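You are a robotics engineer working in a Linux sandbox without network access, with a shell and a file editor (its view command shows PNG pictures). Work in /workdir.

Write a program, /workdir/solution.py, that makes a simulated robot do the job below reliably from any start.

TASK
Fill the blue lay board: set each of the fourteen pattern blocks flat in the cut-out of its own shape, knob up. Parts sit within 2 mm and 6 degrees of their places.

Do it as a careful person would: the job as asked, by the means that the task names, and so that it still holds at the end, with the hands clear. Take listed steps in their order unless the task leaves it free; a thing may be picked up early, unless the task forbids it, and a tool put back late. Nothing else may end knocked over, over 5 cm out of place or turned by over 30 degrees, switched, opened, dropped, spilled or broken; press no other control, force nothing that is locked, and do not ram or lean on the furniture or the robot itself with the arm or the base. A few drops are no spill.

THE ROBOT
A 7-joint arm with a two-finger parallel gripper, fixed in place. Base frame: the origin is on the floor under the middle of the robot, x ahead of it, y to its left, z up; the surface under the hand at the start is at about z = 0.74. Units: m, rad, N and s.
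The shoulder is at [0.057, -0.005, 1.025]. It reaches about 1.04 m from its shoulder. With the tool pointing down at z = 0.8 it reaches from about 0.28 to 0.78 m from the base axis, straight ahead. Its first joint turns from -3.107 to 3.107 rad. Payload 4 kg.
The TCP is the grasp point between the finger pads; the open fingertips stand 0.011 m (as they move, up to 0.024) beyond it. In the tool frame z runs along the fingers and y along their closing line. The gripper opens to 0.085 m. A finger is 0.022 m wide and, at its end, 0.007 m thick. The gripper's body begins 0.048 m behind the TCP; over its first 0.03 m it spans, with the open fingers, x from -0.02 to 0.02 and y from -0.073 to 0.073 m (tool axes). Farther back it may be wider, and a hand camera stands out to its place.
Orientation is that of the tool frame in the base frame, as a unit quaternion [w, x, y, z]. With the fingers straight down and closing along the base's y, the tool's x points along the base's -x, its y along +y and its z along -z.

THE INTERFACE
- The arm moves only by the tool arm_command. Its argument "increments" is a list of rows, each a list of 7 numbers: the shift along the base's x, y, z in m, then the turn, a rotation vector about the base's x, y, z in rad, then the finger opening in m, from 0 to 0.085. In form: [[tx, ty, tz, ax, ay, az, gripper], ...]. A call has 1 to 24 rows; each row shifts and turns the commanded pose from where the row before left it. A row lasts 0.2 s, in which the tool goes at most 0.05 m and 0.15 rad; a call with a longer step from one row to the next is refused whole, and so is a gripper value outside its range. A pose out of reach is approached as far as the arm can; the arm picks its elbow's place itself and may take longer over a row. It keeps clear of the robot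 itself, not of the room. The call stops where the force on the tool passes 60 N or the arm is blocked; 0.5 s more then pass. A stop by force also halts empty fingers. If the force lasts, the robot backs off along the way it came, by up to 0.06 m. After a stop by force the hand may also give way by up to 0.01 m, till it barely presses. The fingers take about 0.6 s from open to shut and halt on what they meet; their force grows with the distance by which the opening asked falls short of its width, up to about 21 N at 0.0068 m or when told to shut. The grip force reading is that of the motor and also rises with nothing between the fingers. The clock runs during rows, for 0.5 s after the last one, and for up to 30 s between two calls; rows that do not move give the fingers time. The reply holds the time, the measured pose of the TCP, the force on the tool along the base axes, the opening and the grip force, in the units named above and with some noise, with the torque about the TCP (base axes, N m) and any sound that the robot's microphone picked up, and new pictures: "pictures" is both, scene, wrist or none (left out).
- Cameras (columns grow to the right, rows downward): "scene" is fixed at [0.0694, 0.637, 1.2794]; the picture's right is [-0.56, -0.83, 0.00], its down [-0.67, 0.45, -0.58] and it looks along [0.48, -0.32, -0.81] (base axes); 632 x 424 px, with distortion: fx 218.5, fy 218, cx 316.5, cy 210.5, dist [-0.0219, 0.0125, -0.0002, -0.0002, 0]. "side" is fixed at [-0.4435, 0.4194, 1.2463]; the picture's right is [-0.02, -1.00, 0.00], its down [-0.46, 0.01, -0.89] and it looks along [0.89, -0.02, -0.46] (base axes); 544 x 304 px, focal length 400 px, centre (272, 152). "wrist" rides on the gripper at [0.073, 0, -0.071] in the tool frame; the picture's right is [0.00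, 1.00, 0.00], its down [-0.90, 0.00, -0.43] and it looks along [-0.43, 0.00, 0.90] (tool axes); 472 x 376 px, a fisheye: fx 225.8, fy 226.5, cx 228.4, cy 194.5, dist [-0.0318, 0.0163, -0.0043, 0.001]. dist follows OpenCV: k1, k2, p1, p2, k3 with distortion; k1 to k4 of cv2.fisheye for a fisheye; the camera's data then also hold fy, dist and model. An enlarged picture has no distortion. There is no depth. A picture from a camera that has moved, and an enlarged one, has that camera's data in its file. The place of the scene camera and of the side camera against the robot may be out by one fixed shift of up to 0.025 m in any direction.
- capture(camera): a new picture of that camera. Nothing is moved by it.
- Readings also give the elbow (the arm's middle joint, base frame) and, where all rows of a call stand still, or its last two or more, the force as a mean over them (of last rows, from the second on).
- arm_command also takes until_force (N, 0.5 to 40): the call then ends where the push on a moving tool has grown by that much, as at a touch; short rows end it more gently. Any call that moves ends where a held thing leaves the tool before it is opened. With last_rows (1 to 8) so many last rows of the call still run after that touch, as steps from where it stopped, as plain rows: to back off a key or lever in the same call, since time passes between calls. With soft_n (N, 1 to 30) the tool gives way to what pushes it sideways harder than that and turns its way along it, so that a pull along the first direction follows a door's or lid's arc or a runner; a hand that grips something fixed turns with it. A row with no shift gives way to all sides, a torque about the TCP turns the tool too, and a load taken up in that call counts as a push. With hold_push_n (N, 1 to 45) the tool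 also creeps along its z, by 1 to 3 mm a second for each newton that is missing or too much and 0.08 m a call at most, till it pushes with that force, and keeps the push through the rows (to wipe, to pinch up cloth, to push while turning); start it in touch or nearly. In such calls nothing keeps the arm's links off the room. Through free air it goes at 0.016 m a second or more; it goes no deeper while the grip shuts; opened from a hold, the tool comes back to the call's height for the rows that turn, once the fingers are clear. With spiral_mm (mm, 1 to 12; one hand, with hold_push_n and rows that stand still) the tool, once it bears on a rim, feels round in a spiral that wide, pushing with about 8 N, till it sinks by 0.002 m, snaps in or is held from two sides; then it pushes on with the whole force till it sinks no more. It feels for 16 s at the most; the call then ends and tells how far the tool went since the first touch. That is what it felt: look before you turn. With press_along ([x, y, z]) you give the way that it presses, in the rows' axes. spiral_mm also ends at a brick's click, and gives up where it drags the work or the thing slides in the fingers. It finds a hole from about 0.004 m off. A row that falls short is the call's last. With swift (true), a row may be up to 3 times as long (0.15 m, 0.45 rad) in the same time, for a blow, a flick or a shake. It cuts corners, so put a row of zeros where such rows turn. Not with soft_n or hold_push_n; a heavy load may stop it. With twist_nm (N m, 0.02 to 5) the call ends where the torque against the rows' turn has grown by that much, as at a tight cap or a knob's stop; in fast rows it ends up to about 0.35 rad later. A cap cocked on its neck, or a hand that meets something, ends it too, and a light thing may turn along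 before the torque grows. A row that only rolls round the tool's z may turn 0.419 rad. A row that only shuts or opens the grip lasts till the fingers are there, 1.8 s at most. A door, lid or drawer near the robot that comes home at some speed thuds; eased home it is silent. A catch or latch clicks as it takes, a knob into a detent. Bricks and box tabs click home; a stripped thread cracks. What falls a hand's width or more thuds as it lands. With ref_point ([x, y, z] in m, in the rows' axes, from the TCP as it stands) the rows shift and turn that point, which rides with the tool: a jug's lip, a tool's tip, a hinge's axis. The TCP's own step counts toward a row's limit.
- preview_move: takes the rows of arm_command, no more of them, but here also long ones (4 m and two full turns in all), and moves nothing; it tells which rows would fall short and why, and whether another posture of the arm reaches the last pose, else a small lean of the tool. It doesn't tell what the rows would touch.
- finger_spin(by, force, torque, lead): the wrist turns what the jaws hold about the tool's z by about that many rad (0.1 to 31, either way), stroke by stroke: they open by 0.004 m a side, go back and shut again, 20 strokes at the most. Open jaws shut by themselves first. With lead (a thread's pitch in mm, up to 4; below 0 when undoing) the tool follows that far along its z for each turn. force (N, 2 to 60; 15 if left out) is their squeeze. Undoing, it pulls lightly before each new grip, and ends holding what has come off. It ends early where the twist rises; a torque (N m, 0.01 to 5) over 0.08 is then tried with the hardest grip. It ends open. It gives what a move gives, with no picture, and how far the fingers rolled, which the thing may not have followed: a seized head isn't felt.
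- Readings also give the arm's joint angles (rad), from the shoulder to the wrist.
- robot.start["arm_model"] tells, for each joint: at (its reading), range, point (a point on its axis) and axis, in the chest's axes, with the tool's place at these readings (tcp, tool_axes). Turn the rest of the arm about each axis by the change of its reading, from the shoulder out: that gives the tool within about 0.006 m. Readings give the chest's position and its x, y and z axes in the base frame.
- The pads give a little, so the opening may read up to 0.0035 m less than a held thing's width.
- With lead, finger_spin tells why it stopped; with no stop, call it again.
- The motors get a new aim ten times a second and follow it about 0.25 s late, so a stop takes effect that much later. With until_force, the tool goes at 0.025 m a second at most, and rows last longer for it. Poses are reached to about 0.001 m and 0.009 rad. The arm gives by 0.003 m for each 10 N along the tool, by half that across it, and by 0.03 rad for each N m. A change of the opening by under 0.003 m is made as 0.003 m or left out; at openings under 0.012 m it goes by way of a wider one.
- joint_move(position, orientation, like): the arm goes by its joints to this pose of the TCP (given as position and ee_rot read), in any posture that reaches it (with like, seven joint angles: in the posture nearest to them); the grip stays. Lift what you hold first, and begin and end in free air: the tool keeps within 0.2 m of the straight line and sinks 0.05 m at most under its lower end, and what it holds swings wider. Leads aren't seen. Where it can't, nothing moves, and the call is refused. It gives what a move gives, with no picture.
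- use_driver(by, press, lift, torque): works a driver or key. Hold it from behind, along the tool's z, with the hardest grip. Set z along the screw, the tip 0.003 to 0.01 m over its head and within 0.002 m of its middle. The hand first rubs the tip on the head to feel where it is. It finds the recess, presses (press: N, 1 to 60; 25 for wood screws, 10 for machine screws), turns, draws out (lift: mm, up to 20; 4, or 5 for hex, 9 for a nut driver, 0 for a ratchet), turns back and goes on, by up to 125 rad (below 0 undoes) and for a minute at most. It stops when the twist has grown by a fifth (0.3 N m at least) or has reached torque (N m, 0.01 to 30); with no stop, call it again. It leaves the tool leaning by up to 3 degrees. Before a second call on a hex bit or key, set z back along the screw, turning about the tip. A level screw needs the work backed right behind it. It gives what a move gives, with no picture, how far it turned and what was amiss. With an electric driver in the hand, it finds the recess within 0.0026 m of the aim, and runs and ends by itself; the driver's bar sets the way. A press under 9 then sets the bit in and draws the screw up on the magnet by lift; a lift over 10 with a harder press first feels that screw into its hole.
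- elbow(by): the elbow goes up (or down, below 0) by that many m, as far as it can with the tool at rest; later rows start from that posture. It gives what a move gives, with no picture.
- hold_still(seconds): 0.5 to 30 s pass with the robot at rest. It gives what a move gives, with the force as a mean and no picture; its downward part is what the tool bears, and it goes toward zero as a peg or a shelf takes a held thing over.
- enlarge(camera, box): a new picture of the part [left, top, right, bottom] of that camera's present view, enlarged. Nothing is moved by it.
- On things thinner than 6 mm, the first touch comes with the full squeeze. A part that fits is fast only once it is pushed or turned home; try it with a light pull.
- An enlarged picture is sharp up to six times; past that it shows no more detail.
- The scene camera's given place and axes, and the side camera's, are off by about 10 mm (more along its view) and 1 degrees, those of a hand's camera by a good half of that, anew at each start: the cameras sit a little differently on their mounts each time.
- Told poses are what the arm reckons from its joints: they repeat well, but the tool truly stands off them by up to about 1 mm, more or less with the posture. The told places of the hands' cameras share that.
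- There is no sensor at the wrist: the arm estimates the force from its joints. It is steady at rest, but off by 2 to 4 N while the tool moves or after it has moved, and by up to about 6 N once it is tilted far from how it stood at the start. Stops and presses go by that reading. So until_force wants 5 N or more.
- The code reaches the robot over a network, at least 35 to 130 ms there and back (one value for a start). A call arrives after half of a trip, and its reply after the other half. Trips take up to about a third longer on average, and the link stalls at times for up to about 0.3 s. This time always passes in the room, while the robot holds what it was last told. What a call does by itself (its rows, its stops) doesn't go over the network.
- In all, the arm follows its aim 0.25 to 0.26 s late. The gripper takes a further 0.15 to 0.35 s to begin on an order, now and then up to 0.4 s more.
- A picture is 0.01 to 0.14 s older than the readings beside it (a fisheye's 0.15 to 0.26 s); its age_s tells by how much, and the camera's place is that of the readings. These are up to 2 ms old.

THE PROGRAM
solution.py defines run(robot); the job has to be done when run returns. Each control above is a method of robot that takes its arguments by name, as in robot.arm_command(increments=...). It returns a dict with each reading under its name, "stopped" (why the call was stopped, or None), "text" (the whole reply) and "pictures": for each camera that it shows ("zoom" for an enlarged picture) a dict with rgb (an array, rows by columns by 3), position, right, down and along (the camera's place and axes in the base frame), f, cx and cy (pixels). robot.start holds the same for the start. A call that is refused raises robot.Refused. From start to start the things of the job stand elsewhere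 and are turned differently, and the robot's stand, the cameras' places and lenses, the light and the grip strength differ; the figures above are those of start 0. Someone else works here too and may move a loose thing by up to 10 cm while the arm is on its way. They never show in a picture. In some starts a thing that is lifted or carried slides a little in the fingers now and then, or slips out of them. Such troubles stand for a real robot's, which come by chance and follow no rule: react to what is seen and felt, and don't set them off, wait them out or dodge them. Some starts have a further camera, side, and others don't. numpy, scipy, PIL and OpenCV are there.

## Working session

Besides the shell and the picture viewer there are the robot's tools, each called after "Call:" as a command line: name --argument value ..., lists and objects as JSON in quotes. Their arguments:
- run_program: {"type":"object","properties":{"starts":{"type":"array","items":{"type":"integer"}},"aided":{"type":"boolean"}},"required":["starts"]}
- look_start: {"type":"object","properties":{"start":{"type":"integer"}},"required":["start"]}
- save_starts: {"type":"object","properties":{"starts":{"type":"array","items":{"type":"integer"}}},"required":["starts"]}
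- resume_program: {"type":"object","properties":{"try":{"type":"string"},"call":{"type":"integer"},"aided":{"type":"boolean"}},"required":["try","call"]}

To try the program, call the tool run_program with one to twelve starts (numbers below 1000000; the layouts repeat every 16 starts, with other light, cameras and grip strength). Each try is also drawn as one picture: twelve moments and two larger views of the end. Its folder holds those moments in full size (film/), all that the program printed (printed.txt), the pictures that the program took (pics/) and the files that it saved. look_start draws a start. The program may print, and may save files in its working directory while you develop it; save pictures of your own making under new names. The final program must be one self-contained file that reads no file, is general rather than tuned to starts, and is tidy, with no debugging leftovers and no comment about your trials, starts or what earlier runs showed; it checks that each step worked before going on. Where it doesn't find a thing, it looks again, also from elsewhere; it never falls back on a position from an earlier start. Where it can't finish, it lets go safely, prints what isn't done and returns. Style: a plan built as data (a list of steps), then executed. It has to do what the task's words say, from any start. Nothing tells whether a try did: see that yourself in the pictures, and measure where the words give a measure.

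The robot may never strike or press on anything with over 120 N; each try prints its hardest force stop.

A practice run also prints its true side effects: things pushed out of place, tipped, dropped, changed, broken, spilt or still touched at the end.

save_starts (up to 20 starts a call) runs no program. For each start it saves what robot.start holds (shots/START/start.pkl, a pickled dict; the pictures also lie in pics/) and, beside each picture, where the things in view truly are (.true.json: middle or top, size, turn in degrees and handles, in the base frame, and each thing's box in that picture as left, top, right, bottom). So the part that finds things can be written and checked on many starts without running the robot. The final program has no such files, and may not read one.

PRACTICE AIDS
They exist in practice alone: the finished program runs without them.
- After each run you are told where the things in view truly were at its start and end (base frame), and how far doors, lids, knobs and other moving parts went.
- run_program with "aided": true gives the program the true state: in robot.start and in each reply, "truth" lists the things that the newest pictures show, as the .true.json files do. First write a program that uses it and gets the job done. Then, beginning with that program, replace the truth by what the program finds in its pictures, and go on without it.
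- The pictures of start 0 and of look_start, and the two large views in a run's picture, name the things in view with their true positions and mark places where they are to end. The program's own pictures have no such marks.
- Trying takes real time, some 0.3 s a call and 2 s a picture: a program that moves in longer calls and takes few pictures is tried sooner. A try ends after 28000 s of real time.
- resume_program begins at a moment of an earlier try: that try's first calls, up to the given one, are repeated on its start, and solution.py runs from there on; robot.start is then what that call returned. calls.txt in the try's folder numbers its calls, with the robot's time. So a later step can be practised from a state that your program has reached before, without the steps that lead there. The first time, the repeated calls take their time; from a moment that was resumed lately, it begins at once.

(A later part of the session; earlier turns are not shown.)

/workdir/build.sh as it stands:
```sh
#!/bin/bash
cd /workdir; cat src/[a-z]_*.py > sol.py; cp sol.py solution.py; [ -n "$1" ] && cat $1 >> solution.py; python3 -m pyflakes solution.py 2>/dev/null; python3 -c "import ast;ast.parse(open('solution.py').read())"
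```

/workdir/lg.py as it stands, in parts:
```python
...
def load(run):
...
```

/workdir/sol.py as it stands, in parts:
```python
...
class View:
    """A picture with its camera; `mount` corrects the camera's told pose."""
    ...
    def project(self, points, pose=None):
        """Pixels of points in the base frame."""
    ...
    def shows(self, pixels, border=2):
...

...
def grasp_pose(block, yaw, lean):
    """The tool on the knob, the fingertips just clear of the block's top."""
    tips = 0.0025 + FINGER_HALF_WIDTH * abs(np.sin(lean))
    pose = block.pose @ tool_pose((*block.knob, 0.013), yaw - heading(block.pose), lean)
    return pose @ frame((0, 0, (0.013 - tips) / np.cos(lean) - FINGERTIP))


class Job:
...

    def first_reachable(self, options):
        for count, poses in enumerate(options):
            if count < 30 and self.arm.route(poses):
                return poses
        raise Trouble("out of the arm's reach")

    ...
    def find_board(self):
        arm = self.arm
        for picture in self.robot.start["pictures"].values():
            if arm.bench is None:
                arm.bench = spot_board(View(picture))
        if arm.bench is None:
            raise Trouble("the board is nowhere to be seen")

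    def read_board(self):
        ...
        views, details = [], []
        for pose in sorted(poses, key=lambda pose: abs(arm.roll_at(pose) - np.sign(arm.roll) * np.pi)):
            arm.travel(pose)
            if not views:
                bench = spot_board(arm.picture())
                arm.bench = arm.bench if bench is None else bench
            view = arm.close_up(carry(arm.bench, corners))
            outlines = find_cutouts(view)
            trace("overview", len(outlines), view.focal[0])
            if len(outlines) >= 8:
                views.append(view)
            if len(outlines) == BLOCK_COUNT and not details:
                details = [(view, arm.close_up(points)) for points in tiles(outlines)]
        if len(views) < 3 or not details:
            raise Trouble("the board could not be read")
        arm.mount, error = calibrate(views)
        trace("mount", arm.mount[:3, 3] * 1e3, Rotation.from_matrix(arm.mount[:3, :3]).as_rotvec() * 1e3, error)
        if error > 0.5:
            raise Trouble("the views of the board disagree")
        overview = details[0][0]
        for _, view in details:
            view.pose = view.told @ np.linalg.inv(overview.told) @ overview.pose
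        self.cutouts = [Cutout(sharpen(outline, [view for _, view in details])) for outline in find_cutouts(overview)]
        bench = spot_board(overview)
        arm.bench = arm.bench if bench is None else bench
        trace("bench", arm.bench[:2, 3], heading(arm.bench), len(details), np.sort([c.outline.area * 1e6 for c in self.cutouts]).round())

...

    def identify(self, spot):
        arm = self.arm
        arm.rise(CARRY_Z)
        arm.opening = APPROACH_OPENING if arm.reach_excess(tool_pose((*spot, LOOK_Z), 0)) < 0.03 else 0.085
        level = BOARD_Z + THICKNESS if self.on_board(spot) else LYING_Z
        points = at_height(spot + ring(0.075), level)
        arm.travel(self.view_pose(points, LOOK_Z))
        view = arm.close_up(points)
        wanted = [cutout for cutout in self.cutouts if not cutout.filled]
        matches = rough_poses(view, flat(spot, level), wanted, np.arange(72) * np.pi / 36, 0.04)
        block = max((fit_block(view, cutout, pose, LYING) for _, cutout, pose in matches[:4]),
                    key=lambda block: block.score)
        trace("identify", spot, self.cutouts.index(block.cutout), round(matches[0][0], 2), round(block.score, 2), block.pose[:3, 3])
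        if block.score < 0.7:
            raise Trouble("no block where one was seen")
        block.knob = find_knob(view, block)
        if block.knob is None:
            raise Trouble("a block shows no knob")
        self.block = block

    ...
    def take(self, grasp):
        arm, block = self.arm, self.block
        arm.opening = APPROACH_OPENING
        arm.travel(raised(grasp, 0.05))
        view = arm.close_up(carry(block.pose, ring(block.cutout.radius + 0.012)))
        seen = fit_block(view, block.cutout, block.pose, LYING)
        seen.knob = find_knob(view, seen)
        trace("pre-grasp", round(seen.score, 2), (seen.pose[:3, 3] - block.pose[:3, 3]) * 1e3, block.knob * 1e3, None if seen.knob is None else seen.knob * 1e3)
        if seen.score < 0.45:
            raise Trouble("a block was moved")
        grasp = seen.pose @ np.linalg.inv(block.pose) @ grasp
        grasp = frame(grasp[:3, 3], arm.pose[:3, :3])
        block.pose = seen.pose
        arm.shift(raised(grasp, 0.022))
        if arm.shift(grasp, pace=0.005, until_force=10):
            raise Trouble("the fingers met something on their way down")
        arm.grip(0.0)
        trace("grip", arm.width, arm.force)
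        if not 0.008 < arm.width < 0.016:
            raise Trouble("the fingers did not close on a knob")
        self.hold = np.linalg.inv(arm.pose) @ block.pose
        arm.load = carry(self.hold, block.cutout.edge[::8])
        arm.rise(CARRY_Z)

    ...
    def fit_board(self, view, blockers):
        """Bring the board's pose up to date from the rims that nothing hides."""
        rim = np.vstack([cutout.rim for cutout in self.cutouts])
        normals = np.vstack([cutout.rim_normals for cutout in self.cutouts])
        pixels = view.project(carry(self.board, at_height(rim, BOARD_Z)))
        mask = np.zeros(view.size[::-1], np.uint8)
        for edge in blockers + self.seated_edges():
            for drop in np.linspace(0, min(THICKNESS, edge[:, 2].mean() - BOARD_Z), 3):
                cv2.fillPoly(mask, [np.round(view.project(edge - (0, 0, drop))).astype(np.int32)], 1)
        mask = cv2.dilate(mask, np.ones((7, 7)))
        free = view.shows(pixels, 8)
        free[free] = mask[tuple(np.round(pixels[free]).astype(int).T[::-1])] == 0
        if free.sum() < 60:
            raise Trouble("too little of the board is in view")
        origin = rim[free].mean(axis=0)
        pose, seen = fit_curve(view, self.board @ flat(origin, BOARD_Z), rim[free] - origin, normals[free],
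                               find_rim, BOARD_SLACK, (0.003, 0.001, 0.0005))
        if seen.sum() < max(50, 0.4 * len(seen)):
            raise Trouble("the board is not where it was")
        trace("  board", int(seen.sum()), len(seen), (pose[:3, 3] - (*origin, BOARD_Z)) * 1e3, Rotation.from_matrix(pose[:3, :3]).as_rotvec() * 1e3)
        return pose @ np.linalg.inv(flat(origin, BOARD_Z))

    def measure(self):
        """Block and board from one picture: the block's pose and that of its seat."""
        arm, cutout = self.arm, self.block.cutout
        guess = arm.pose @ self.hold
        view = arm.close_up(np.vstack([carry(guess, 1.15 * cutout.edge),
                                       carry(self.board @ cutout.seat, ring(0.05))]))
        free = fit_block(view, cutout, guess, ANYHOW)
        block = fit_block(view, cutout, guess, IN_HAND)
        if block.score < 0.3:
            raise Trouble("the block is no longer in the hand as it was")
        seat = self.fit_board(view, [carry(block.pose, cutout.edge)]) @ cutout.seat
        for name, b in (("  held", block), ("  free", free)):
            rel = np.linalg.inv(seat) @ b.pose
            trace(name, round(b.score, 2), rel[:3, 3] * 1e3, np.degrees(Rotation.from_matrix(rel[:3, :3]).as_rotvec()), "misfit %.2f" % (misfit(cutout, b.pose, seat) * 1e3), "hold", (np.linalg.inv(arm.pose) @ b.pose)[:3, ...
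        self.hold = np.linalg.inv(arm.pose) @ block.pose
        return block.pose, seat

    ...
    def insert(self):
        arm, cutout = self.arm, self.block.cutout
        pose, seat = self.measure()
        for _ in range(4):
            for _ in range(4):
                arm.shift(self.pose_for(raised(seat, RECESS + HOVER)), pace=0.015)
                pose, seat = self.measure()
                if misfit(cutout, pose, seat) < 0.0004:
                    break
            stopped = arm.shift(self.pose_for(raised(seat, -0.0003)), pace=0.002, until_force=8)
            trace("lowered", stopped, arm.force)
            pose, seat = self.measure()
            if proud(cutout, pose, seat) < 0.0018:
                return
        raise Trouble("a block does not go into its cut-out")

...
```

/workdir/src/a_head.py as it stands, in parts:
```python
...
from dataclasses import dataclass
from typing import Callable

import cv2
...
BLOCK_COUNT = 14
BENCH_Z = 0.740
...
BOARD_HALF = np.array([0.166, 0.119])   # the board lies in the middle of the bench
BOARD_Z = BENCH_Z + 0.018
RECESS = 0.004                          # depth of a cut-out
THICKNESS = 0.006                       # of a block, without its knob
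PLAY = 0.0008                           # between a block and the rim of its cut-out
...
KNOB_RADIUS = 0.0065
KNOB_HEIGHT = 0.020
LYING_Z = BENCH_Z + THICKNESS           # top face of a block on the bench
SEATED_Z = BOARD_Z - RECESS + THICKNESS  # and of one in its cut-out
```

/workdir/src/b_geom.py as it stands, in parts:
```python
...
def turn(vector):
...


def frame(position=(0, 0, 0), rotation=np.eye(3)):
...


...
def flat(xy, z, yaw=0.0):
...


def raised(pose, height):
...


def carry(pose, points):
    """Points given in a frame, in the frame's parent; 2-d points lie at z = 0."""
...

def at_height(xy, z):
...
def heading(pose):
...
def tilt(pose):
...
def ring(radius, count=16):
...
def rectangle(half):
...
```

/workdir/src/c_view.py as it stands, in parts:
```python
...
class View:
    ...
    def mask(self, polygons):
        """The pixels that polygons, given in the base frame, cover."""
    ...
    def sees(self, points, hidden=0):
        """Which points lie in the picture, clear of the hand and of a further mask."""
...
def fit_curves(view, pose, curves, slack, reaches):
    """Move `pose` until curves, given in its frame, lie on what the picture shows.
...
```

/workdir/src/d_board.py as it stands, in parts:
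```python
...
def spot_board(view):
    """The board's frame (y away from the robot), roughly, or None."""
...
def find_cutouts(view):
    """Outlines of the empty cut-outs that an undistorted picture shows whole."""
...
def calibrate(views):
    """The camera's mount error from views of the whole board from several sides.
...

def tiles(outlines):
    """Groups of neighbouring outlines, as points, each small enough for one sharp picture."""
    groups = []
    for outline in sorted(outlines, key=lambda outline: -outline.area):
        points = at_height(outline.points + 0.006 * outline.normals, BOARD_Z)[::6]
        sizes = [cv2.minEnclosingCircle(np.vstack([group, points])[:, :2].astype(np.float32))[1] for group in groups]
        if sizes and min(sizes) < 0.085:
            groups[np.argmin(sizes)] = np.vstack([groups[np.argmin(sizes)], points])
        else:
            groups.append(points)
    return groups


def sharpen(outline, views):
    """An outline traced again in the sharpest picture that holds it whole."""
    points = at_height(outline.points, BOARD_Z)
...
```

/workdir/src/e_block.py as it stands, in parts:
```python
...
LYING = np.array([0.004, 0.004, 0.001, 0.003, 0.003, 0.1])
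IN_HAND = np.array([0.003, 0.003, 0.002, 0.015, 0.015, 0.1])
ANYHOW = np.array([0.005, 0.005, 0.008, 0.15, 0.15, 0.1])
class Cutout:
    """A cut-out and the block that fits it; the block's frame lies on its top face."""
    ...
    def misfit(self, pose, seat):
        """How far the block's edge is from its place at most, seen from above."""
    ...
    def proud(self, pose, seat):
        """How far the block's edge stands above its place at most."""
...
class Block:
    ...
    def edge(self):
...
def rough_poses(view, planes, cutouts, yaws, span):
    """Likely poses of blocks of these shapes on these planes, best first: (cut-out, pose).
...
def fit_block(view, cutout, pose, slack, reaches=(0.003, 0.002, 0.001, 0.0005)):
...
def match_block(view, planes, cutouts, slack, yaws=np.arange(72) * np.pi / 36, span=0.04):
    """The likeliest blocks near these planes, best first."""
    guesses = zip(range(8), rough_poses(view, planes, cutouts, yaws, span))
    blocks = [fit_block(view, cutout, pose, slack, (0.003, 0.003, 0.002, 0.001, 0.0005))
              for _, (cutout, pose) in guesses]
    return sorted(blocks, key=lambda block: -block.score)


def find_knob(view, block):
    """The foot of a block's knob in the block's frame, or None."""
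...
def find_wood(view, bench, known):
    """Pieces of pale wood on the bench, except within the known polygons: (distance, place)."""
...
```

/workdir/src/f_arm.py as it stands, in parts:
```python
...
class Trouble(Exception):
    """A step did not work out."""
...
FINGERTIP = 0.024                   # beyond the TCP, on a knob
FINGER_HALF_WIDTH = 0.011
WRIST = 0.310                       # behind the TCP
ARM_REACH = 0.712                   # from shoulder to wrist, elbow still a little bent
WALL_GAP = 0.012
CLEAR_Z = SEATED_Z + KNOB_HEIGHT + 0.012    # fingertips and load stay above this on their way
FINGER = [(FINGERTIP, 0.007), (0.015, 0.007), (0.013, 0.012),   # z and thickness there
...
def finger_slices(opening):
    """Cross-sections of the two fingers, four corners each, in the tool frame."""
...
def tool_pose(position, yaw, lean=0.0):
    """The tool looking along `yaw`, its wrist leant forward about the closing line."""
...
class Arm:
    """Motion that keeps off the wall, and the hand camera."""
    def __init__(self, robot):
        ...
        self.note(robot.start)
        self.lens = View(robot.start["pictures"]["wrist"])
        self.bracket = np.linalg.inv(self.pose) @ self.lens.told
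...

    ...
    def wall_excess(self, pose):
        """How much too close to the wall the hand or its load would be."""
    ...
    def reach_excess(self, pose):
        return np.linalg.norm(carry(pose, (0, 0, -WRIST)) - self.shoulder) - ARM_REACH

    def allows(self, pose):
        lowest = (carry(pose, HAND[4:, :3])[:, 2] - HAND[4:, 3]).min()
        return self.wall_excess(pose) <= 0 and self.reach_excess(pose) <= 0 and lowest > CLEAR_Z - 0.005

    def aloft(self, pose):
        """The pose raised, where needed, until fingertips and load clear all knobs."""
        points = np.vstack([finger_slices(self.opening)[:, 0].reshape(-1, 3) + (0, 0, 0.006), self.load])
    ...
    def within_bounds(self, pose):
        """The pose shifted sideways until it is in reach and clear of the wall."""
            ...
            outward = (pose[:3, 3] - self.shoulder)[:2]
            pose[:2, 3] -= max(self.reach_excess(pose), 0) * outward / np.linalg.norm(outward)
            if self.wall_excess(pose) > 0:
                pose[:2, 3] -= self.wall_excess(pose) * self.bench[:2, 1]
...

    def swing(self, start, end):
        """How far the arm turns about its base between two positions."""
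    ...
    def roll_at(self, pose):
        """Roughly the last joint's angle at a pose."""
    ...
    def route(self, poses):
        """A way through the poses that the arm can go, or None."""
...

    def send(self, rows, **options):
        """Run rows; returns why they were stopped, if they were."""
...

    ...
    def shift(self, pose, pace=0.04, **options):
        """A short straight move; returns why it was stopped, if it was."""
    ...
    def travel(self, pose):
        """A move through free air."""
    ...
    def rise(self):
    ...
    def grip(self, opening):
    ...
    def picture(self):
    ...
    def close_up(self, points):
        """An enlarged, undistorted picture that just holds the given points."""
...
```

```bash
cd /workdir && python3 - <<'EOF'
def sub(path, old, new):
    s=open(path).read(); assert s.count(old)==1,(path,old,s.count(old)); open(path,'w').write(s.replace(old,new))
s=open('src/d_board.py').read()
a,b=s.index('def tiles('),s.index('def sharpen(')
s=s[:a]+'''def tiles(outlines):
    """Groups of neighbouring outlines, each small enough for one sharp picture: (numbers, points)."""
    groups = []
    for number in np.argsort([-outline.area for outline in outlines]):
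        points = (outlines[number].points + 0.006 * outlines[number].normals)[::6]
        sizes = [cv2.minEnclosingCircle(np.vstack([others, points]).astype(np.float32))[1] for _, others in groups]
        if sizes and min(sizes) < 0.085:
            numbers, others = groups.pop(np.argmin(sizes))
            groups.append((numbers + [number], np.vstack([others, points])))
        else:
            groups.append(([number], points))
    return [(numbers, at_height(points, BOARD_Z)) for numbers, points in groups]


'''+s[b:]
open('src/d_board.py','w').write(s)
P='src/f_arm.py'
sub(P,'''WALL_GAP = 0.012
''','''INNER_REACH = 0.285                 # of the wrist from the base's axis
WALL_GAP = 0.012
''')
sub(P,'''        return np.linalg.norm(carry(pose, (0, 0, -WRIST)) - self.shoulder) - ARM_REACH
''','''        return np.linalg.norm(carry(pose, (0, 0, -WRIST)) - self.shoulder) - ARM_REACH

    def inner_excess(self, pose):
        return INNER_REACH - np.linalg.norm(carry(pose, (0, 0, -WRIST))[:2])

    def excess(self, pose):
        return max(self.wall_excess(pose), self.reach_excess(pose), self.inner_excess(pose))
''')
sub(P,'''        return self.wall_excess(pose) <= 0 and self.reach_excess(pose) <= 0 and lowest > CLEAR_Z - 0.005''',
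'''        return self.excess(pose) <= 0 and lowest > CLEAR_Z - 0.005''')
sub(P,'''            pose[:2, 3] -= max(self.reach_excess(pose), 0) * outward / np.linalg.norm(outward)
''','''            outward *= (max(self.inner_excess(pose) + 0.02, 0) - max(self.reach_excess(pose), 0)) / np.linalg.norm(outward)
            pose[:2, 3] += outward
''')
sub(P,'''    def send(self, rows''','''    def first_reachable(self, options):
        """The first of several series of poses that the arm can go through, or None."""
        return next((poses for poses in islice(options, 30) if self.route(poses)), None)

    def send(self, rows''')
sub('src/a_head.py','from typing import Callable\n','from itertools import islice\nfrom typing import Callable\n')
sub('src/e_block.py','''    guesses = zip(range(8), rough_poses(view, planes, cutouts, yaws, span))
    blocks = [fit_block(view, cutout, pose, slack, (0.003, 0.003, 0.002, 0.001, 0.0005))
              for _, (cutout, pose) in guesses]''','''    blocks = [fit_block(view, cutout, pose, slack, (0.003, 0.003, 0.002, 0.001, 0.0005))
              for cutout, pose in islice(rough_poses(view, planes, cutouts, yaws, span), 8)]''')
EOF
cat > src/g_job.py <<'EOF'


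# ---------------------------------------------------------------- the job

LOOK_Z = 0.855          # TCP height for a close look
SURVEY_Z = 0.930        # and for one over the bench
OPEN = 0.085
APPROACH_OPENING = 0.028
RELEASE_OPENING = 0.022
HOVER = 0.002           # of a block's underside over the board, for lining up
TOUCH = 8.0             # N
MAX_FAILURES = 8        # with one block
YAWS = np.arange(24) * np.pi / 12
LEANS = np.radians([0, -10, 10, -15, 15, -20, 20, -25, 25, -30, 30, 35, 40, 45])
BOARD_SLACK = np.array([0.0015, 0.0015, 0.0007, 0.003, 0.003, 0.006])
FLUSH = np.array([0.002, 0.002, 0.0001, 0.001, 0.001, 0.05])


def trace(*words):
    pass


def grasp_pose(block, yaw, lean):
    """The tool on the knob, the fingertips just clear of the block's top."""
    tips = 0.0025 + FINGER_HALF_WIDTH * abs(np.sin(lean))
    pose = block.pose @ tool_pose((*block.cutout.knob, 0.013), yaw - heading(block.pose), lean)
    return pose @ frame((0, 0, (0.013 - tips) / np.cos(lean) - FINGERTIP))


def backed_off(block, pose, distance):
    """A pose shifted along the block's knob."""
    return frame(distance * block.pose[:3, 2]) @ pose


def askew_planes(place):
    """Planes in which a block may lie that rests on an edge or on other blocks."""
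    tilts = np.vstack([(0, 0), ring(0.21, 6), ring(0.42, 12), ring(0.63, 16)])
    return [frame((*place, LYING_Z + height), turn((*lean, 0)))
            for height in np.arange(0.004, 0.045, 0.008) for lean in tilts]


class Job:
    """What is known of the scene, and the steps that plans are made of."""

    def __init__(self, robot):
        self.robot, self.arm = robot, Arm(robot)
        self.cutouts, self.tiles = [], []
        self.board = None           # the board's frame when it was read
        self.moved = np.eye(4)      # how it has moved since
        self.nearby = np.eye(4)     # the same, as last seen round the cut-out at hand
        self.litter = []            # places of loose things on the bench
        self.spots = []             # those of them that are still to be visited
        self.hints = []             # places where a block was left or lost
        self.balked = []            # grasps in which the fingers met something
        self.block = None           # the block being dealt with
        self.grasp = None           # how it is to be taken
        self.hold = None            # its pose in the tool frame while it is held
        self.searches = 0           # since the last block was found
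        self.inspected = False

    @property
    def missing(self):
        return [cutout for cutout in self.cutouts if cutout.rest is None]

    @property
    def filled(self):
        return [cutout for cutout in self.cutouts if cutout.rest is not None]

    @property
    def wanted(self):
        return [cutout for cutout in self.missing if cutout.failures < MAX_FAILURES]

    def on_board(self, place, margin=0.0):
        local = carry(np.linalg.inv(self.moved @ self.board), at_height(place[:2], BOARD_Z))
        return np.all(np.abs(local[:2]) < BOARD_HALF + margin)

    # ----- looking

    def look_at(self, points, z):
        """Take the camera, with the TCP at height z, to where it sees the points well."""
        arm, middle = self.arm, points.mean(axis=0)
        options = []
        for yaw in YAWS:
            pose = tool_pose((*middle[:2], z), yaw)
            camera = arm.camera(pose)
            ahead = 0.15 * (camera[2, 3] - middle[2]) * np.array([np.cos(yaw), np.sin(yaw)])
            pose[:2, 3] += middle[:2] - ahead - camera[:2, 3]
            pose = arm.within_bounds(pose)
            camera = arm.camera(pose)
            pixels = arm.lens.project(points, camera)
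            hidden = ~arm.lens.shows(pixels, 5) | (pixels[:, 1] > arm.lens.centre[1] + 45)
            roll = arm.roll_at(pose)
            cost = 3 * hidden.mean() + 6 * np.linalg.norm(camera[:2, 3] - middle[:2]) \
                + 0.1 * abs(roll - arm.roll) + max(abs(roll) - 2.3, 0)
            options.append((cost, [pose]))
        poses = arm.first_reachable(by_cost(options))
        if poses is None:
            raise Trouble("a place is out of the camera's reach")
        arm.rise()
        arm.travel(poses[0])

    def find_board(self):
        """Find the board, and with it the bench and the wall, in any camera."""
        arm = self.arm
        self.searches += 1
        if arm.bench is None:
            arm.bench = next((bench for bench in map(spot_board, self.wide_views()) if bench is not None), None)
        if arm.bench is None:
            raise Trouble("the board is nowhere to be seen")

    def wide_views(self):
        """The pictures of the start, then new ones with the arm swung round its base."""
        yield from map(View, self.robot.start["pictures"].values())
        arm = self.arm
        for bearing in np.radians([0, 45, 90, -45, -90]):
            arm.travel(tool_pose((0.42 * np.cos(bearing), 0.42 * np.sin(bearing), 1.05), bearing))
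            yield arm.picture()
            yield View(self.robot.capture(camera="scene")["pictures"]["scene"])

    def stations(self):
        """Tool poses that show the whole board from several sides."""
        arm = self.arm
        facing = heading(arm.bench) + np.pi / 2 + 0.2 * (self.searches - 1)
        poses = []
        for quarter, place in ((0, (0, -0.045, 0.27)), (1, (0.06, 0.05, 0.31)), (2, (0.05, 0.045, 0.27)),
                               (3, (-0.06, -0.07, 0.31)), (2, (-0.07, 0, 0.30))):
            pose = tool_pose((0, 0, 0), facing + quarter * np.pi / 2)
            pose[:3, 3] = carry(arm.bench, place) - arm.camera(pose)[:3, 3]
            pose = arm.within_bounds(pose)
            roll = arm.roll_at(pose)
            pose[:3, :3] = turn((0, 0, np.clip(roll, -2.6, 2.6) - roll)) @ pose[:3, :3]
            poses.append(arm.within_bounds(pose))
        return sorted(poses, key=lambda pose: abs(arm.roll_at(pose) - np.sign(arm.roll) * np.pi))

    def read_board(self):
        """Trace the cut-outs, and learn from them how the hand camera is mounted."""
        arm, board = self.arm, self.arm.bench
        views, overview, details = [], None, []
        for pose in self.stations():
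            if not arm.route([pose]):
                continue
            arm.travel(pose)
            if not views:
                seen = spot_board(arm.picture())
                board = board if seen is None else seen
            view = arm.close_up(carry(board, rectangle(BOARD_HALF + 0.005)))
            outlines = find_cutouts(view)
            trace("overview", len(outlines))
            if len(outlines) >= 8:
                views.append(view)
            if len(outlines) == BLOCK_COUNT and overview is None:
                overview, details = view, [arm.close_up(points) for _, points in tiles(outlines)]
        if len(views) < 3 or overview is None:
            raise Trouble("the board could not be read")
        mount, error = calibrate(views)
        trace("mount", mount[:3, 3] * 1e3, Rotation.from_matrix(mount[:3, :3]).as_rotvec() * 1e3, error)
        for view in details:
            view.pose = view.told @ np.linalg.inv(overview.told) @ overview.pose
        outlines = [sharpen(outline, details) for outline in find_cutouts(overview)]
        if error > 0.5 or len(outlines) != BLOCK_COUNT:
            raise Trouble("the views of the board disagree")
        seen = spot_board(overview)
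        self.board = board if seen is None else seen
        trace("bench", self.board[:2, 3], heading(self.board), arm.bench[:2, 3], heading(arm.bench))
        if np.abs(carry(np.linalg.inv(arm.bench) @ self.board, rectangle(BOARD_HALF))[:, :2]
                  - rectangle(BOARD_HALF)).max() < 0.06:
            arm.bench = self.board
        arm.mount, self.searches = mount, 0
        self.cutouts, self.tiles = [Cutout(outline) for outline in outlines], tiles(outlines)

    def follow_board(self):
        """Look whether the board still lies where it did, and follow it if not."""
        arm, corners = self.arm, carry(self.board, rectangle(BOARD_HALF))
        arm.opening = OPEN
        self.look_at(carry(self.moved, corners), SURVEY_Z + 0.03)
        seen = spot_board(arm.picture())
        if seen is None:
            return
        moved = seen @ np.linalg.inv(self.board)
        trace("follow", moved[:2, 3], np.abs(carry(moved, corners) - carry(self.moved, corners)).max())
        if np.abs(carry(moved, corners) - carry(self.moved, corners)).max() > 0.003:
            self.nearby = moved
            self.fit_board(arm.close_up(carry(moved, corners)), [], (0.005, 0.003, 0.001), 4 * BOARD_SLACK)
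            board = self.nearby @ self.board
            self.moved = flat(board[:2, 3], BOARD_Z, heading(board)) @ np.linalg.inv(self.board)

    def survey(self):
        """Look over the whole bench for loose blocks, each time from other places."""
        arm = self.arm
        self.searches += 1
        arm.opening = OPEN
        side = np.sign(carry(np.linalg.inv(arm.bench), arm.pose[:3, 3])[0]) or 1
        seated = [carry(self.moved @ cutout.rest, cutout.edge) for cutout in self.filled]
        sightings = []
        for along in side * np.linspace(0.42, -0.42, 4 + min(self.searches, 4)):
            self.look_at(carry(arm.bench, rectangle((0.1, 0.2)) + (along, 0)), SURVEY_Z)
            sightings += find_wood(arm.picture(), arm.bench, seated)
        self.litter = spread_out(by_cost(sightings), 0.04)
        facing = heading(arm.bench) + np.pi / 2
        self.spots = sorted(spread_out(self.litter + self.hints, 0.03), key=lambda spot: (
            not self.on_board(spot, 0.01), not arm.allows(tool_pose((*spot, LYING_Z + FINGERTIP), facing))))
        if self.searches > 2:   # a block may lie on top of others
            self.spots += [(self.moved @ cutout.seat)[:2, 3] for cutout in self.filled]
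        self.hints = []
        trace("spots", len(self.spots), np.round(self.spots, 3).tolist())

    def identify(self, spot):
        """Find shape, pose and knob of the block at a spot."""
        arm, self.block = self.arm, None
        self.spots = [other for other in self.spots if other is not spot]
        far = arm.reach_excess(tool_pose((*spot, LOOK_Z), 0)) > 0.03
        arm.opening = OPEN if far else APPROACH_OPENING
        level = BOARD_Z + THICKNESS if self.on_board(spot) else LYING_Z
        points = at_height(spot + ring(0.075), level)
        self.look_at(points, LOOK_Z)
        view = arm.close_up(points)
        block = self.loose_block(view, [flat(spot, level)], ANYHOW if self.on_board(spot, 0.02) else LYING)
        if block is None or block.score < 0.85:
            block = self.loose_block(view, askew_planes(spot) + [flat(spot, level)], ANYHOW)
        trace("identify", spot, *(() if block is None else (self.cutouts.index(block.cutout), round(block.score, 2), block.pose[:3, 3], round(np.degrees(tilt(block.pose)), 1))))
        if block is None or block.score < 0.7:
            raise Trouble("no block where one was expected")
        if block.cutout.knob is None:
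            block.cutout.knob = find_knob(view, block)
        if block.cutout.knob is None:
            raise Trouble("a block shows no knob")
        self.block, self.searches = block, 0

    def loose_block(self, view, planes, slack):
        """The best match of a wanted shape that is not a block in its cut-out."""
        for block in match_block(view, planes, self.wanted, slack):
            if all(np.linalg.norm((self.moved @ cutout.rest - block.pose)[:3, 3]) > 0.005 for cutout in self.filled):
                return block
        return None

    def fit_board(self, view, blocks, reaches=(0.003, 0.001, 0.0005), slack=BOARD_SLACK):
        """Bring `nearby` up to date from empty rims and from the blocks that are in."""
        edges = [block.edge for block in blocks]
        over_blocks = view.mask(edges + [edge - (0, 0, THICKNESS) for edge in edges])
        over_rims = over_blocks | view.mask(carry(self.nearby @ cutout.rest, cutout.edge) for cutout in self.filled)
        curves = []
        for cutout in self.cutouts:
            if cutout.rest is None:
                points, normals = at_height(cutout.rim, BOARD_Z), cutout.rim_normals
                hidden, finder = over_rims, find_rim
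            else:
                points, normals = carry(cutout.rest, cutout.seam[::2]), cutout.seam_normals[::2] @ cutout.rest[:2, :2].T
                hidden, finder = over_blocks, find_seam
            free = view.sees(carry(self.nearby, points), hidden)
            if free.sum() >= 8:
                curves.append((points[free], normals[free], finder))
        if sum(len(points) for points, _, _ in curves) < 40:
            trace("  board hidden")
            return
        origin = frame(np.vstack([points for points, _, _ in curves]).mean(axis=0))
        curves = [(points - origin[:3, 3], normals, finder) for points, normals, finder in curves]
        pose, seen = fit_curves(view, self.nearby @ origin, curves, slack, reaches)
        trace("  board", int(seen.sum()), len(seen), (pose[:3, 3] - origin[:3, 3]) * 1e3, Rotation.from_matrix(pose[:3, :3]).as_rotvec() * 1e3)
        if seen.sum() > max(30, 0.35 * len(seen)):
            self.nearby = pose @ np.linalg.inv(origin)
        elif len(seen) > 120:
            raise Trouble("the board is not where it was")

    # ----- taking a block

    def awkwardness(self, pose):
        """A cost for open fingers that come near the board or a knob, and for a wrist near its stop."""
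        knobs = [carry(self.moved @ cutout.rest, (*cutout.knob, KNOB_HEIGHT)) for cutout in self.filled]
        knobs = carry(np.linalg.inv(pose), np.reshape(knobs, (-1, 3)))
        on_knob = np.all(np.c_[np.abs(knobs[:, :2]), knobs[:, 2]] < (0.019, 0.036, FINGERTIP + 0.003), axis=1).any()
        tips = carry(pose, finger_slices(APPROACH_OPENING + 0.008)[:, 0].reshape(-1, 3))
        on_board = any(tip[2] < BOARD_Z + 0.001 and self.on_board(tip, 0.002) for tip in tips)
        balked = sum(np.linalg.norm(pose[:3, 3] - other[:3, 3]) < 0.01 and abs(pose[:3, 1] @ other[:3, 1]) > 0.85
                     for other in self.balked)
        return 5 * on_knob + 5 * on_board + 2 * balked + 3 * max(abs(self.arm.roll_at(pose)) - 2.2, 0)

    def ways_to_seat(self):
        """Grasps along the knob, best first, each with the poses that lead to the cut-out."""
        arm, block = self.arm, self.block
        options = []
        for yaw in YAWS:
            grasp = grasp_pose(block, yaw, 0.0)
            hold = np.linalg.inv(grasp) @ block.pose
            goal = self.moved @ block.cutout.seat @ np.linalg.inv(hold)
            if arm.allows(grasp) and arm.allows(goal):
                rolling = abs(arm.roll_at(grasp) - arm.roll) + abs(arm.roll_at(goal) - arm.roll_at(grasp))
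                cost = self.awkwardness(grasp) + self.awkwardness(goal) + 0.1 * rolling - 30 * hold[0, 3]
                options.append((cost, [backed_off(block, grasp, 0.05), grasp, raised(goal, 0.04), goal]))
        return by_cost(options)

    def free_poses(self):
        """Poses for the block on free parts of the bench that are in easy reach, best first."""
        arm, block = self.arm, self.block
        here, options = block.pose[:2, 3], []
        others = [place for place in self.litter if np.linalg.norm(place - here) > 0.03]
        for along in np.arange(-0.48, 0.49, 0.03):
            for across in np.arange(-0.12, 0.07, 0.03):
                place = carry(arm.bench, (along, across))[:2]
                if 0.40 < np.linalg.norm(place - arm.shoulder[:2]) < 0.62 \
                        and not self.on_board(place, block.cutout.radius + 0.02):
                    gap = min((np.linalg.norm(place - other) for other in others), default=1) - block.cutout.radius
                    options.append((30 * max(0.075 - gap, 0) + np.linalg.norm(place - here), place))
        return [flat(place, LYING_Z, heading(block.pose) + arm.swing(here, place) + yaw)
                for place in by_cost(options)[:3] for yaw in (0, 0.8, -0.8, 1.6, -1.6)]

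    def ways_to_fetch(self):
        """Grasps with a leaning hand, best first, each with the poses that lead to a free place."""
        arm, block = self.arm, self.block
        options, rests = [], self.free_poses()
        for lean in LEANS:
            for yaw in YAWS:
                grasp = grasp_pose(block, yaw, lean)
                if arm.allows(grasp) and arm.allows(backed_off(block, grasp, 0.05)):
                    options.append((abs(lean) + 0.2 * self.awkwardness(grasp) + 3 * max(arm.excess(grasp), -0.03), grasp))
        for grasp in by_cost(options):
            goals = [rest @ np.linalg.inv(block.pose) @ grasp for rest in rests]
            for goal in islice(filter(arm.allows, goals), 1):
                yield [backed_off(block, grasp, 0.05), grasp, raised(goal, 0.05), goal]

    def bring_near(self):
        """Choose the grasp; a block in an awkward place is first moved to a free one."""
        way = self.arm.first_reachable(self.ways_to_seat())
        if way is None:
            way = self.arm.first_reachable(self.ways_to_fetch())
            if way is None:
                raise Trouble("a block is out of reach")
            trace("fetch", np.degrees(tilt(way[1])), way[1][:3, 3], way[3][:3, 3])
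            self.grasp = way[1]
            self.pick()
            self.identify(self.set_down(way[3] @ self.hold))
            way = self.arm.first_reachable(self.ways_to_seat())
        if way is None:
            raise Trouble("a block is out of reach")
        self.grasp = way[1]

    def pick(self):
        """Look once more from close by, then take the block by its knob and lift it."""
        arm, block, cutout = self.arm, self.block, self.block.cutout
        arm.opening = APPROACH_OPENING
        arm.travel(arm.aloft(backed_off(block, self.grasp, 0.05)))
        view = arm.close_up(carry(block.pose, ring(cutout.radius + 0.012)))
        grasp = self.grasp
        if view.sees(block.edge).mean() > 0.4:
            seen = fit_block(view, cutout, block.pose, LYING if block.pose[2, 3] < LYING_Z + 0.002 else IN_HAND)
            trace("pre-grasp", round(seen.score, 2), (seen.pose[:3, 3] - block.pose[:3, 3]) * 1e3)
            if seen.score < 0.7:
                raise Trouble("a block was moved")
            grasp = frame(carry(seen.pose, cutout.knob) - carry(block.pose, cutout.knob)) @ grasp
            block.pose = seen.pose
        if arm.shift(backed_off(block, grasp, 0.022), until_force=12) or arm.shift(grasp, 0.005, until_force=10):
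            self.balked.append(grasp)
            raise Trouble("the fingers met something on their way down")
        arm.grip(0.0)
        trace("grip", arm.width)
        if not 0.009 < arm.width < 0.016:
            raise Trouble("the fingers did not close on a knob")
        self.note_hold(block.pose)
        self.litter = [place for place in self.litter if np.linalg.norm(place - block.pose[:2, 3]) > 0.03]
        arm.rise()

    def note_hold(self, pose):
        self.hold = np.linalg.inv(self.arm.pose) @ pose
        self.arm.load = carry(self.hold, at_height(self.block.cutout.edge[::8], -THICKNESS))

    def pose_for(self, goal):
        """The tool pose that brings the held block to a goal."""
        return goal @ np.linalg.inv(self.hold)

    def set_down(self, goal):
        """Carry the block to a pose on the bench and leave it there; returns its place."""
        arm = self.arm
        arm.travel(arm.aloft(self.pose_for(goal)))
        arm.shift(self.pose_for(raised(goal, -0.0005)), 0.005, until_force=TOUCH)
        place = (arm.pose @ self.hold)[:2, 3]
        self.let_go()
        self.litter.append(place)
        return place

    def let_go(self):
        arm = self.arm
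        self.hold, arm.load = None, np.zeros((0, 3))
        for _ in range(3):
            arm.grip(max(RELEASE_OPENING, arm.width + 0.008) if arm.width < 0.07 else OPEN)
            if arm.width > arm.opening - 0.004:
                break
        arm.rise()

    # ----- seating it

    def bring_over(self):
        self.nearby = self.moved
        self.arm.travel(self.arm.aloft(self.pose_for(self.moved @ self.block.cutout.seat)))

    def measure(self):
        """The held block's pose and that of its seat, from one picture."""
        arm, cutout = self.arm, self.block.cutout
        guess = arm.pose @ self.hold
        view = arm.close_up(np.vstack([carry(guess, 1.2 * cutout.edge), carry(self.nearby @ cutout.seat, ring(0.055))]))
        block = fit_block(view, cutout, guess, IN_HAND)
        if block.score < 0.85:  # it may have slid in the fingers
            trace("  weak", round(block.score, 2))
            planes = [arm.pose @ frame((0, 0, sink), turn((0, pitch, 0))) @ self.hold
                      for sink in (-0.004, 0, 0.004, 0.008) for pitch in np.arange(-3, 4) * 0.13]
            others = match_block(view, planes, [cutout], ANYHOW, np.arange(-9, 10) * np.pi / 36, 0.02)
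            block = max([block] + [other for other in others if self.fits_hand(other)], key=lambda block: block.score)
        if block.score < 0.6:
            raise Trouble("a block is no longer in the hand as it was")
        self.note_hold(block.pose)
        self.fit_board(view, [block])
        seat = self.nearby @ cutout.seat
        rel = np.linalg.inv(seat) @ block.pose
        trace("  held", round(block.score, 2), rel[:3, 3] * 1e3, np.degrees(Rotation.from_matrix(rel[:3, :3]).as_rotvec()), "misfit %.2f" % (cutout.misfit(block.pose, seat) * 1e3), "knob", carry(self.hold, cutout.knob) * 1e3, "tilt %.1f" % np.degrees(tilt(self.hold)))
        return block.pose, seat

    def fits_hand(self, block):
        """Whether a block's knob would be between the fingers."""
        middle = carry(np.linalg.inv(self.arm.pose) @ block.pose, (*block.cutout.knob, KNOB_HEIGHT / 2))
        return np.all(np.abs(middle - (0, 0, 0.02)) < (0.015, 0.004, 0.015))

    def insert(self):
        """Line the block up just over its cut-out and lower it in; again if it catches on the rim."""
        arm, cutout = self.arm, self.block.cutout
        pose, seat = self.measure()
        for _ in range(6):
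            for _ in range(4):
                goal = self.pose_for(raised(seat, RECESS + HOVER))
                if arm.wall_excess(goal) > 0 or arm.shift(goal, 0.005, until_force=12):
                    raise Trouble("something is in the way over a cut-out")
                pose, seat = self.measure()
                if cutout.misfit(pose, seat) < PLAY:
                    break
            stopped = arm.shift(self.pose_for(raised(seat, -0.0003)), 0.002, until_force=TOUCH)
            trace("lowered", stopped)
            pose, seat = self.measure()
            if cutout.proud(pose, seat) < 0.0018:
                return
            arm.shift(raised(arm.pose, RECESS + HOVER), 0.005)
        raise Trouble("a block does not go into its cut-out")

    def judge(self, view, cutout):
        """Whether a picture shows a block lying flat in its cut-out; notes just where."""
        cutout.rest = None
        block = fit_block(view, cutout, self.nearby @ cutout.seat, IN_HAND * (1, 1, 2, 3, 3, 1))
        self.fit_board(view, [block])
        seat = self.nearby @ cutout.seat
        trace("judge", self.cutouts.index(cutout), round(block.score, 2), "misfit %.2f proud %.2f" % (cutout.misfit(block.pose, seat) * 1e3, cutout.proud(block.pose, seat) * 1e3))
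        if block.score > 0.7 and cutout.misfit(block.pose, seat) < 0.002 and cutout.proud(block.pose, seat) < 0.002:
            rest = np.linalg.inv(self.nearby) @ fit_block(view, cutout, seat, FLUSH, (0.0015, 0.0005)).pose
            cutout.rest = flat(rest[:2, 3], SEATED_Z, heading(rest))
        return cutout.rest is not None

    def check(self):
        """See that the block stayed in when the fingers left it."""
        cutout = self.block.cutout
        self.inspected = False
        view = self.arm.close_up(carry(self.nearby @ cutout.seat, ring(max(cutout.radius + 0.015, 0.06))))
        if not self.judge(view, cutout):
            self.hints.append((self.nearby @ cutout.seat)[:2, 3])
            raise Trouble("a block does not lie flat in its cut-out")
        self.block = None

    def inspect(self):
        """Look at every block on the board once more."""
        self.searches += 1
        self.arm.opening = APPROACH_OPENING
        for numbers, points in self.tiles:
            self.nearby = self.moved
            self.look_at(carry(self.moved, points), LOOK_Z + 0.01)
            view = self.arm.close_up(carry(self.moved, points))
            for cutout in (self.cutouts[number] for number in numbers):
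                if cutout.rest is not None and not self.judge(view, cutout):
                    self.hints.append((self.moved @ cutout.seat)[:2, 3])
        self.inspected = True

    # ----- when a step fails

    def recover(self):
        """Get the hand empty and aloft; the bench is then searched afresh."""
        arm, block = self.arm, self.block
        if block is not None:
            block.cutout.failures += 1
            self.spots = []
        if self.hold is not None:
            self.hints.append(self.get_rid_of_block())
        elif block is not None:
            self.hints.append(block.pose[:2, 3])
        self.block = None
        if arm.opening < RELEASE_OPENING:
            self.let_go()
        arm.rise()

    def get_rid_of_block(self):
        """Put the held block on a free part of the bench, else straight down; returns its place."""
        arm = self.arm
        try:
            arm.send(arm.rest())
            arm.rise()
            goals = [self.pose_for(rest) for rest in self.free_poses()]
            way = arm.first_reachable([arm.aloft(goal), goal] for goal in goals if arm.allows(goal))
            if way is not None:
                return self.set_down(way[1] @ self.hold)
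        except Trouble as trouble:
            print(f"while putting a block aside: {trouble}")
        place = (arm.pose @ self.hold)[:2, 3] if self.hold is not None else arm.pose[:2, 3]
        if self.hold is not None and arm.width > KNOB_RADIUS:
            drop, arm.load = carry(arm.pose, arm.load)[:, 2].min() - BENCH_Z, np.zeros((0, 3))
            arm.shift(raised(arm.pose, -drop), 0.005, until_force=TOUCH)
        self.let_go()
        return place

    def park(self):
        arm = self.arm
        arm.rise()
        arm.opening = OPEN
        pose = arm.within_bounds(raised(arm.pose, max(SURVEY_Z + 0.03 - arm.pose[2, 3], 0)))
        arm.travel(pose)
EOF
cat > src/h_plan.py <<'EOF'


# ---------------------------------------------------------------- the plan

MAX_PLANS = 120
MAX_SEARCHES = 4        # in a row that turn up nothing


@dataclass
class Step:
    action: Callable
    arguments: tuple = ()


def make_plan(job):
    """The steps that are left, as far as they can be told from what is known now."""
    may_search = job.searches < MAX_SEARCHES
    if not job.cutouts:
        return [Step(job.find_board), Step(job.read_board), Step(job.survey)] if may_search else []
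    if job.wanted and job.spots:
        return [step for spot in job.spots[:len(job.wanted)] for step in (
            Step(job.identify, (spot,)),
            Step(job.bring_near),
            Step(job.pick),
            Step(job.bring_over),
            Step(job.insert),
            Step(job.let_go),
            Step(job.check))]
    if job.wanted and may_search:
        return [Step(job.follow_board), Step(job.survey)]
    if not job.inspected and job.searches < MAX_SEARCHES + 2:
        return [Step(job.follow_board), Step(job.inspect)]
    return []


def execute(robot, plan):
    """Run the steps until one fails; returns whether all of them worked."""
    for step in plan:
        try:
            step.action(*step.arguments)
        except (Trouble, robot.Refused) as trouble:
            print(f"{step.action.__name__}: {trouble}")
            trace("TROUBLE", step.action.__name__, trouble)
            return False
    return True


def run(robot):
    job = Job(robot)
    for _ in range(MAX_PLANS):
        plan = make_plan(job)
        if not plan:
            break
        if not execute(robot, plan):
            execute(robot, [Step(job.recover)])
    execute(robot, [Step(job.park)])
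    if not job.cutouts:
        print("Not done: the board could not be read, and no block was moved.")
    elif job.missing:
        places = [np.round((job.moved @ cutout.seat)[:2, 3], 3).tolist() for cutout in job.missing]
        print(f"Not done: no block lies flat in the cut-outs at {places}.")
    else:
        print(f"All {BLOCK_COUNT} blocks lie in their cut-outs.")
EOF
cat >> src/b_geom.py <<'EOF'


def by_cost(options):
    """The things of (cost, thing) pairs, cheapest first."""
    return [thing for _, thing in sorted(options, key=lambda option: option[0])]


def spread_out(places, gap):
    """The places without those that lie within `gap` of an earlier one."""
    kept = []
    for place in places:
        if all(np.linalg.norm(place - other) > gap for other in kept):
            kept.append(place)
    return kept
EOF
./build.sh dbg.py
cat > t12.py <<'EOF'
from lg import *
import sol; from sol import *
import re,time,glob,json
np.set_printoptions(precision=2, suppress=True, linewidth=200)
for s in range(16):
    st=pickle.load(open(f'shots/{s}/start.pkl','rb'))
    tr=json.load(open(glob.glob(f'shots/{s}/pics/*scene.true.json')[0]))
    tr=tr['things'] if isinstance(tr,dict) and 'things' in tr else tr
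    b=[t for t in tr if 'board' in t['name']][0]
    out=[]
    for cam,p in st['pictures'].items():
        r=spot_board(View(p)); out.append((cam,None if r is None else (np.round((r[:2,3]-np.array(b.get('middle',b.get('top')))[:2])*1e3).tolist(),round(np.degrees(heading(r))))))
    print(s,out)
EOF
python3 t12.py
```

```text
Traceback (most recent call last):
  File "/workdir/t12.py", line 12, in <module>
    r=spot_board(View(p)); out.append((cam,None if r is None else (np.round((r[:2,3]-np.array(b.get('middle',b.get('top')))[:2])*1e3).tolist(),round(np.degrees(heading(r))))))
                                                                                     ~~~~~~~~~~~~~~~~~~~~~~~~~~~~~~~~~~~~~~^^^^
IndexError: too many indices for array: array is 0-dimensional, but 1 were indexed
```

```bash
cd /workdir && python3 -c "
import json,glob
tr=json.load(open(glob.glob('shots/0/pics/*scene.true.json')[0])); print(str(tr)[:500])"
```

```text
{'time_s': 0.0, 'things': [{'name': 'skirt block', 'centre': [0.584, 0.226, 0.753], 'size': [0.07, 0.104, 0.026], 'yaw': -50.0, 'tilt': 0, 'foot_top_z': [0.74, 0.766], 'box': [315, 145, 344, 160]}, {'name': 'skirt block', 'centre': [0.096, 0.44, 0.753], 'size': [0.06, 0.11, 0.026], 'yaw': 132.0, 'tilt': 0, 'foot_top_z': [0.74, 0.766], 'box': [353, 281, 402, 313]}, {'name': 'bodice block', 'centre': [0.346, 0.154, 0.753], 'size': [0.052, 0.082, 0.026], 'yaw': -136.0, 'tilt': 0, 'foot_top_z': [0.7
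```

```bash
cd /workdir && sed -i "s/b.get('middle',b.get('top'))/b['centre']/" t12.py && python3 t12.py
```

```text
0 [('scene', ([1.0, 4.0], -46)), ('wrist', ([5.0, -19.0], -45)), ('side', ([2.0, 14.0], -45))]
1 [('scene', ([16.0, 25.0], -90)), ('wrist', ([-1.0, 0.0], -91)), ('side', ([4.0, 52.0], -90))]
2 [('scene', ([16.0, -9.0], -90)), ('wrist', ([-11.0, -7.0], -90)), ('side', ([-7.0, 2.0], -90))]
3 [('scene', ([13.0, 23.0], -89)), ('wrist', ([-5.0, -4.0], -90)), ('side', ([26.0, 75.0], -91))]Traceback (most recent call last):
  File "/workdir/t12.py", line 9, in <module>
    b=[t for t in tr if 'board' in t['name']][0]
      ~~~~~~~~~~~~~~~~~~~~~~~~~~~~~~~~~~~~~~~^^^
IndexError: list index out of range
```

```bash
cd /workdir && python3 - <<'EOF'
s=open('t12.py').read()
s=s.replace("tr=json.load(open(glob.glob(f'shots/{s}/pics/*scene.true.json')[0]))","tr=[t for f in glob.glob(f'shots/{s}/pics/*.true.json') for t in json.load(open(f))['things']]")
open('t12.py','w').write(s)
EOF
python3 t12.py
```

```text
0 [('scene', ([1.0, 4.0], -46)), ('wrist', ([5.0, -19.0], -45)), ('side', ([2.0, 14.0], -45))]
1 [('scene', ([16.0, 25.0], -90)), ('wrist', ([-1.0, 0.0], -91)), ('side', ([4.0, 52.0], -90))]
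2 [('scene', ([16.0, -9.0], -90)), ('wrist', ([-11.0, -7.0], -90)), ('side', ([-7.0, 2.0], -90))]
3 [('scene', ([13.0, 23.0], -89)), ('wrist', ([-5.0, -4.0], -90)), ('side', ([26.0, 75.0], -91))]Traceback (most recent call last):
  File "/workdir/t12.py", line 9, in <module>
    b=[t for t in tr if 'board' in t['name']][0]
      ~~~~~~~~~~~~~~~~~~~~~~~~~~~~~~~~~~~~~~~^^^
IndexError: list index out of range
```

```bash
cd /workdir && python3 - <<'EOF'
s=open('t12.py').read()
s=s.replace("b=[t for t in tr if 'board' in t['name']][0]","b=([t for t in tr if 'board' in t['name']]+[{'centre':[0,0,0]}])[0]")
open('t12.py','w').write(s)
EOF
python3 t12.py | tail -12; python3 -c "
import json,glob
print(sorted(set(t['name'] for f in glob.glob('shots/4/pics/*.true.json') for t in json.load(open(f))['things'])))"
```

```text
4 [('scene', ([458.0, 398.0], -45)), ('wrist', ([428.0, 374.0], -45)), ('side', ([446.0, 389.0], -45))]
5 [('scene', ([-17.0, -10.0], -91)), ('wrist', ([-4.0, -5.0], -89)), ('side', ([-4.0, -48.0], -90))]
6 [('scene', ([-4.0, 51.0], -45)), ('wrist', ([-11.0, -0.0], -45)), ('side', ([-20.0, 36.0], -45))]
7 [('scene', ([-11.0, -4.0], -90)), ('wrist', ([-8.0, 0.0], -91)), ('side', ([5.0, 44.0], -90))]
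8 [('scene', ([374.0, 368.0], -43)), ('wrist', ([402.0, 334.0], -46)), ('side', ([384.0, 371.0], -45))]
9 [('scene', ([9.0, 39.0], -46)), ('wrist', ([11.0, 3.0], -45)), ('side', ([-6.0, 1.0], -45))]
10 [('scene', ([16.0, 0.0], -90)), ('wrist', ([-6.0, -4.0], -90)), ('side', ([23.0, 38.0], -91))]
11 [('scene', ([-8.0, 22.0], -90)), ('wrist', ([-0.0, 3.0], -90)), ('side', ([-11.0, 8.0], -90))]
12 [('scene', ([-13.0, 29.0], -45)), ('wrist', ([-5.0, 8.0], -45)), ('side', ([21.0, -9.0], -45))]
13 [('scene', ([25.0, 9.0], -46)), ('wrist', ([-2.0, 2.0], -45)), ('side', ([-36.0, 15.0], -44))]
14 [('scene', ([498.0, 330.0], -45)), ('wrist', ([506.0, 314.0], -45)), ('side', ([479.0, 330.0], -45))]
15 [('scene', ([2.0, -8.0], -45)), ('wrist', ([0.0, 3.0], -45)), ('side', ([-9.0, 9.0], -45))]
['bodice block', 'collar block', 'cuff block', 'facing block', 'pocket block', 'skirt block', 'sleeve block', 'yoke block']
```

```bash
cd /workdir && python3 - <<'EOF'
def sub(path, old, new):
    s=open(path).read(); assert s.count(old)==1,(path,old,s.count(old)); open(path,'w').write(s.replace(old,new))
sub('src/g_job.py','''        yield from map(View, self.robot.start["pictures"].values())
''','''        pictures = self.robot.start["pictures"]
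        yield from (View(pictures[camera]) for camera in ("wrist", "scene", "side") if camera in pictures)
''')
EOF
./build.sh dbg.py
```

```text
(no output)
```

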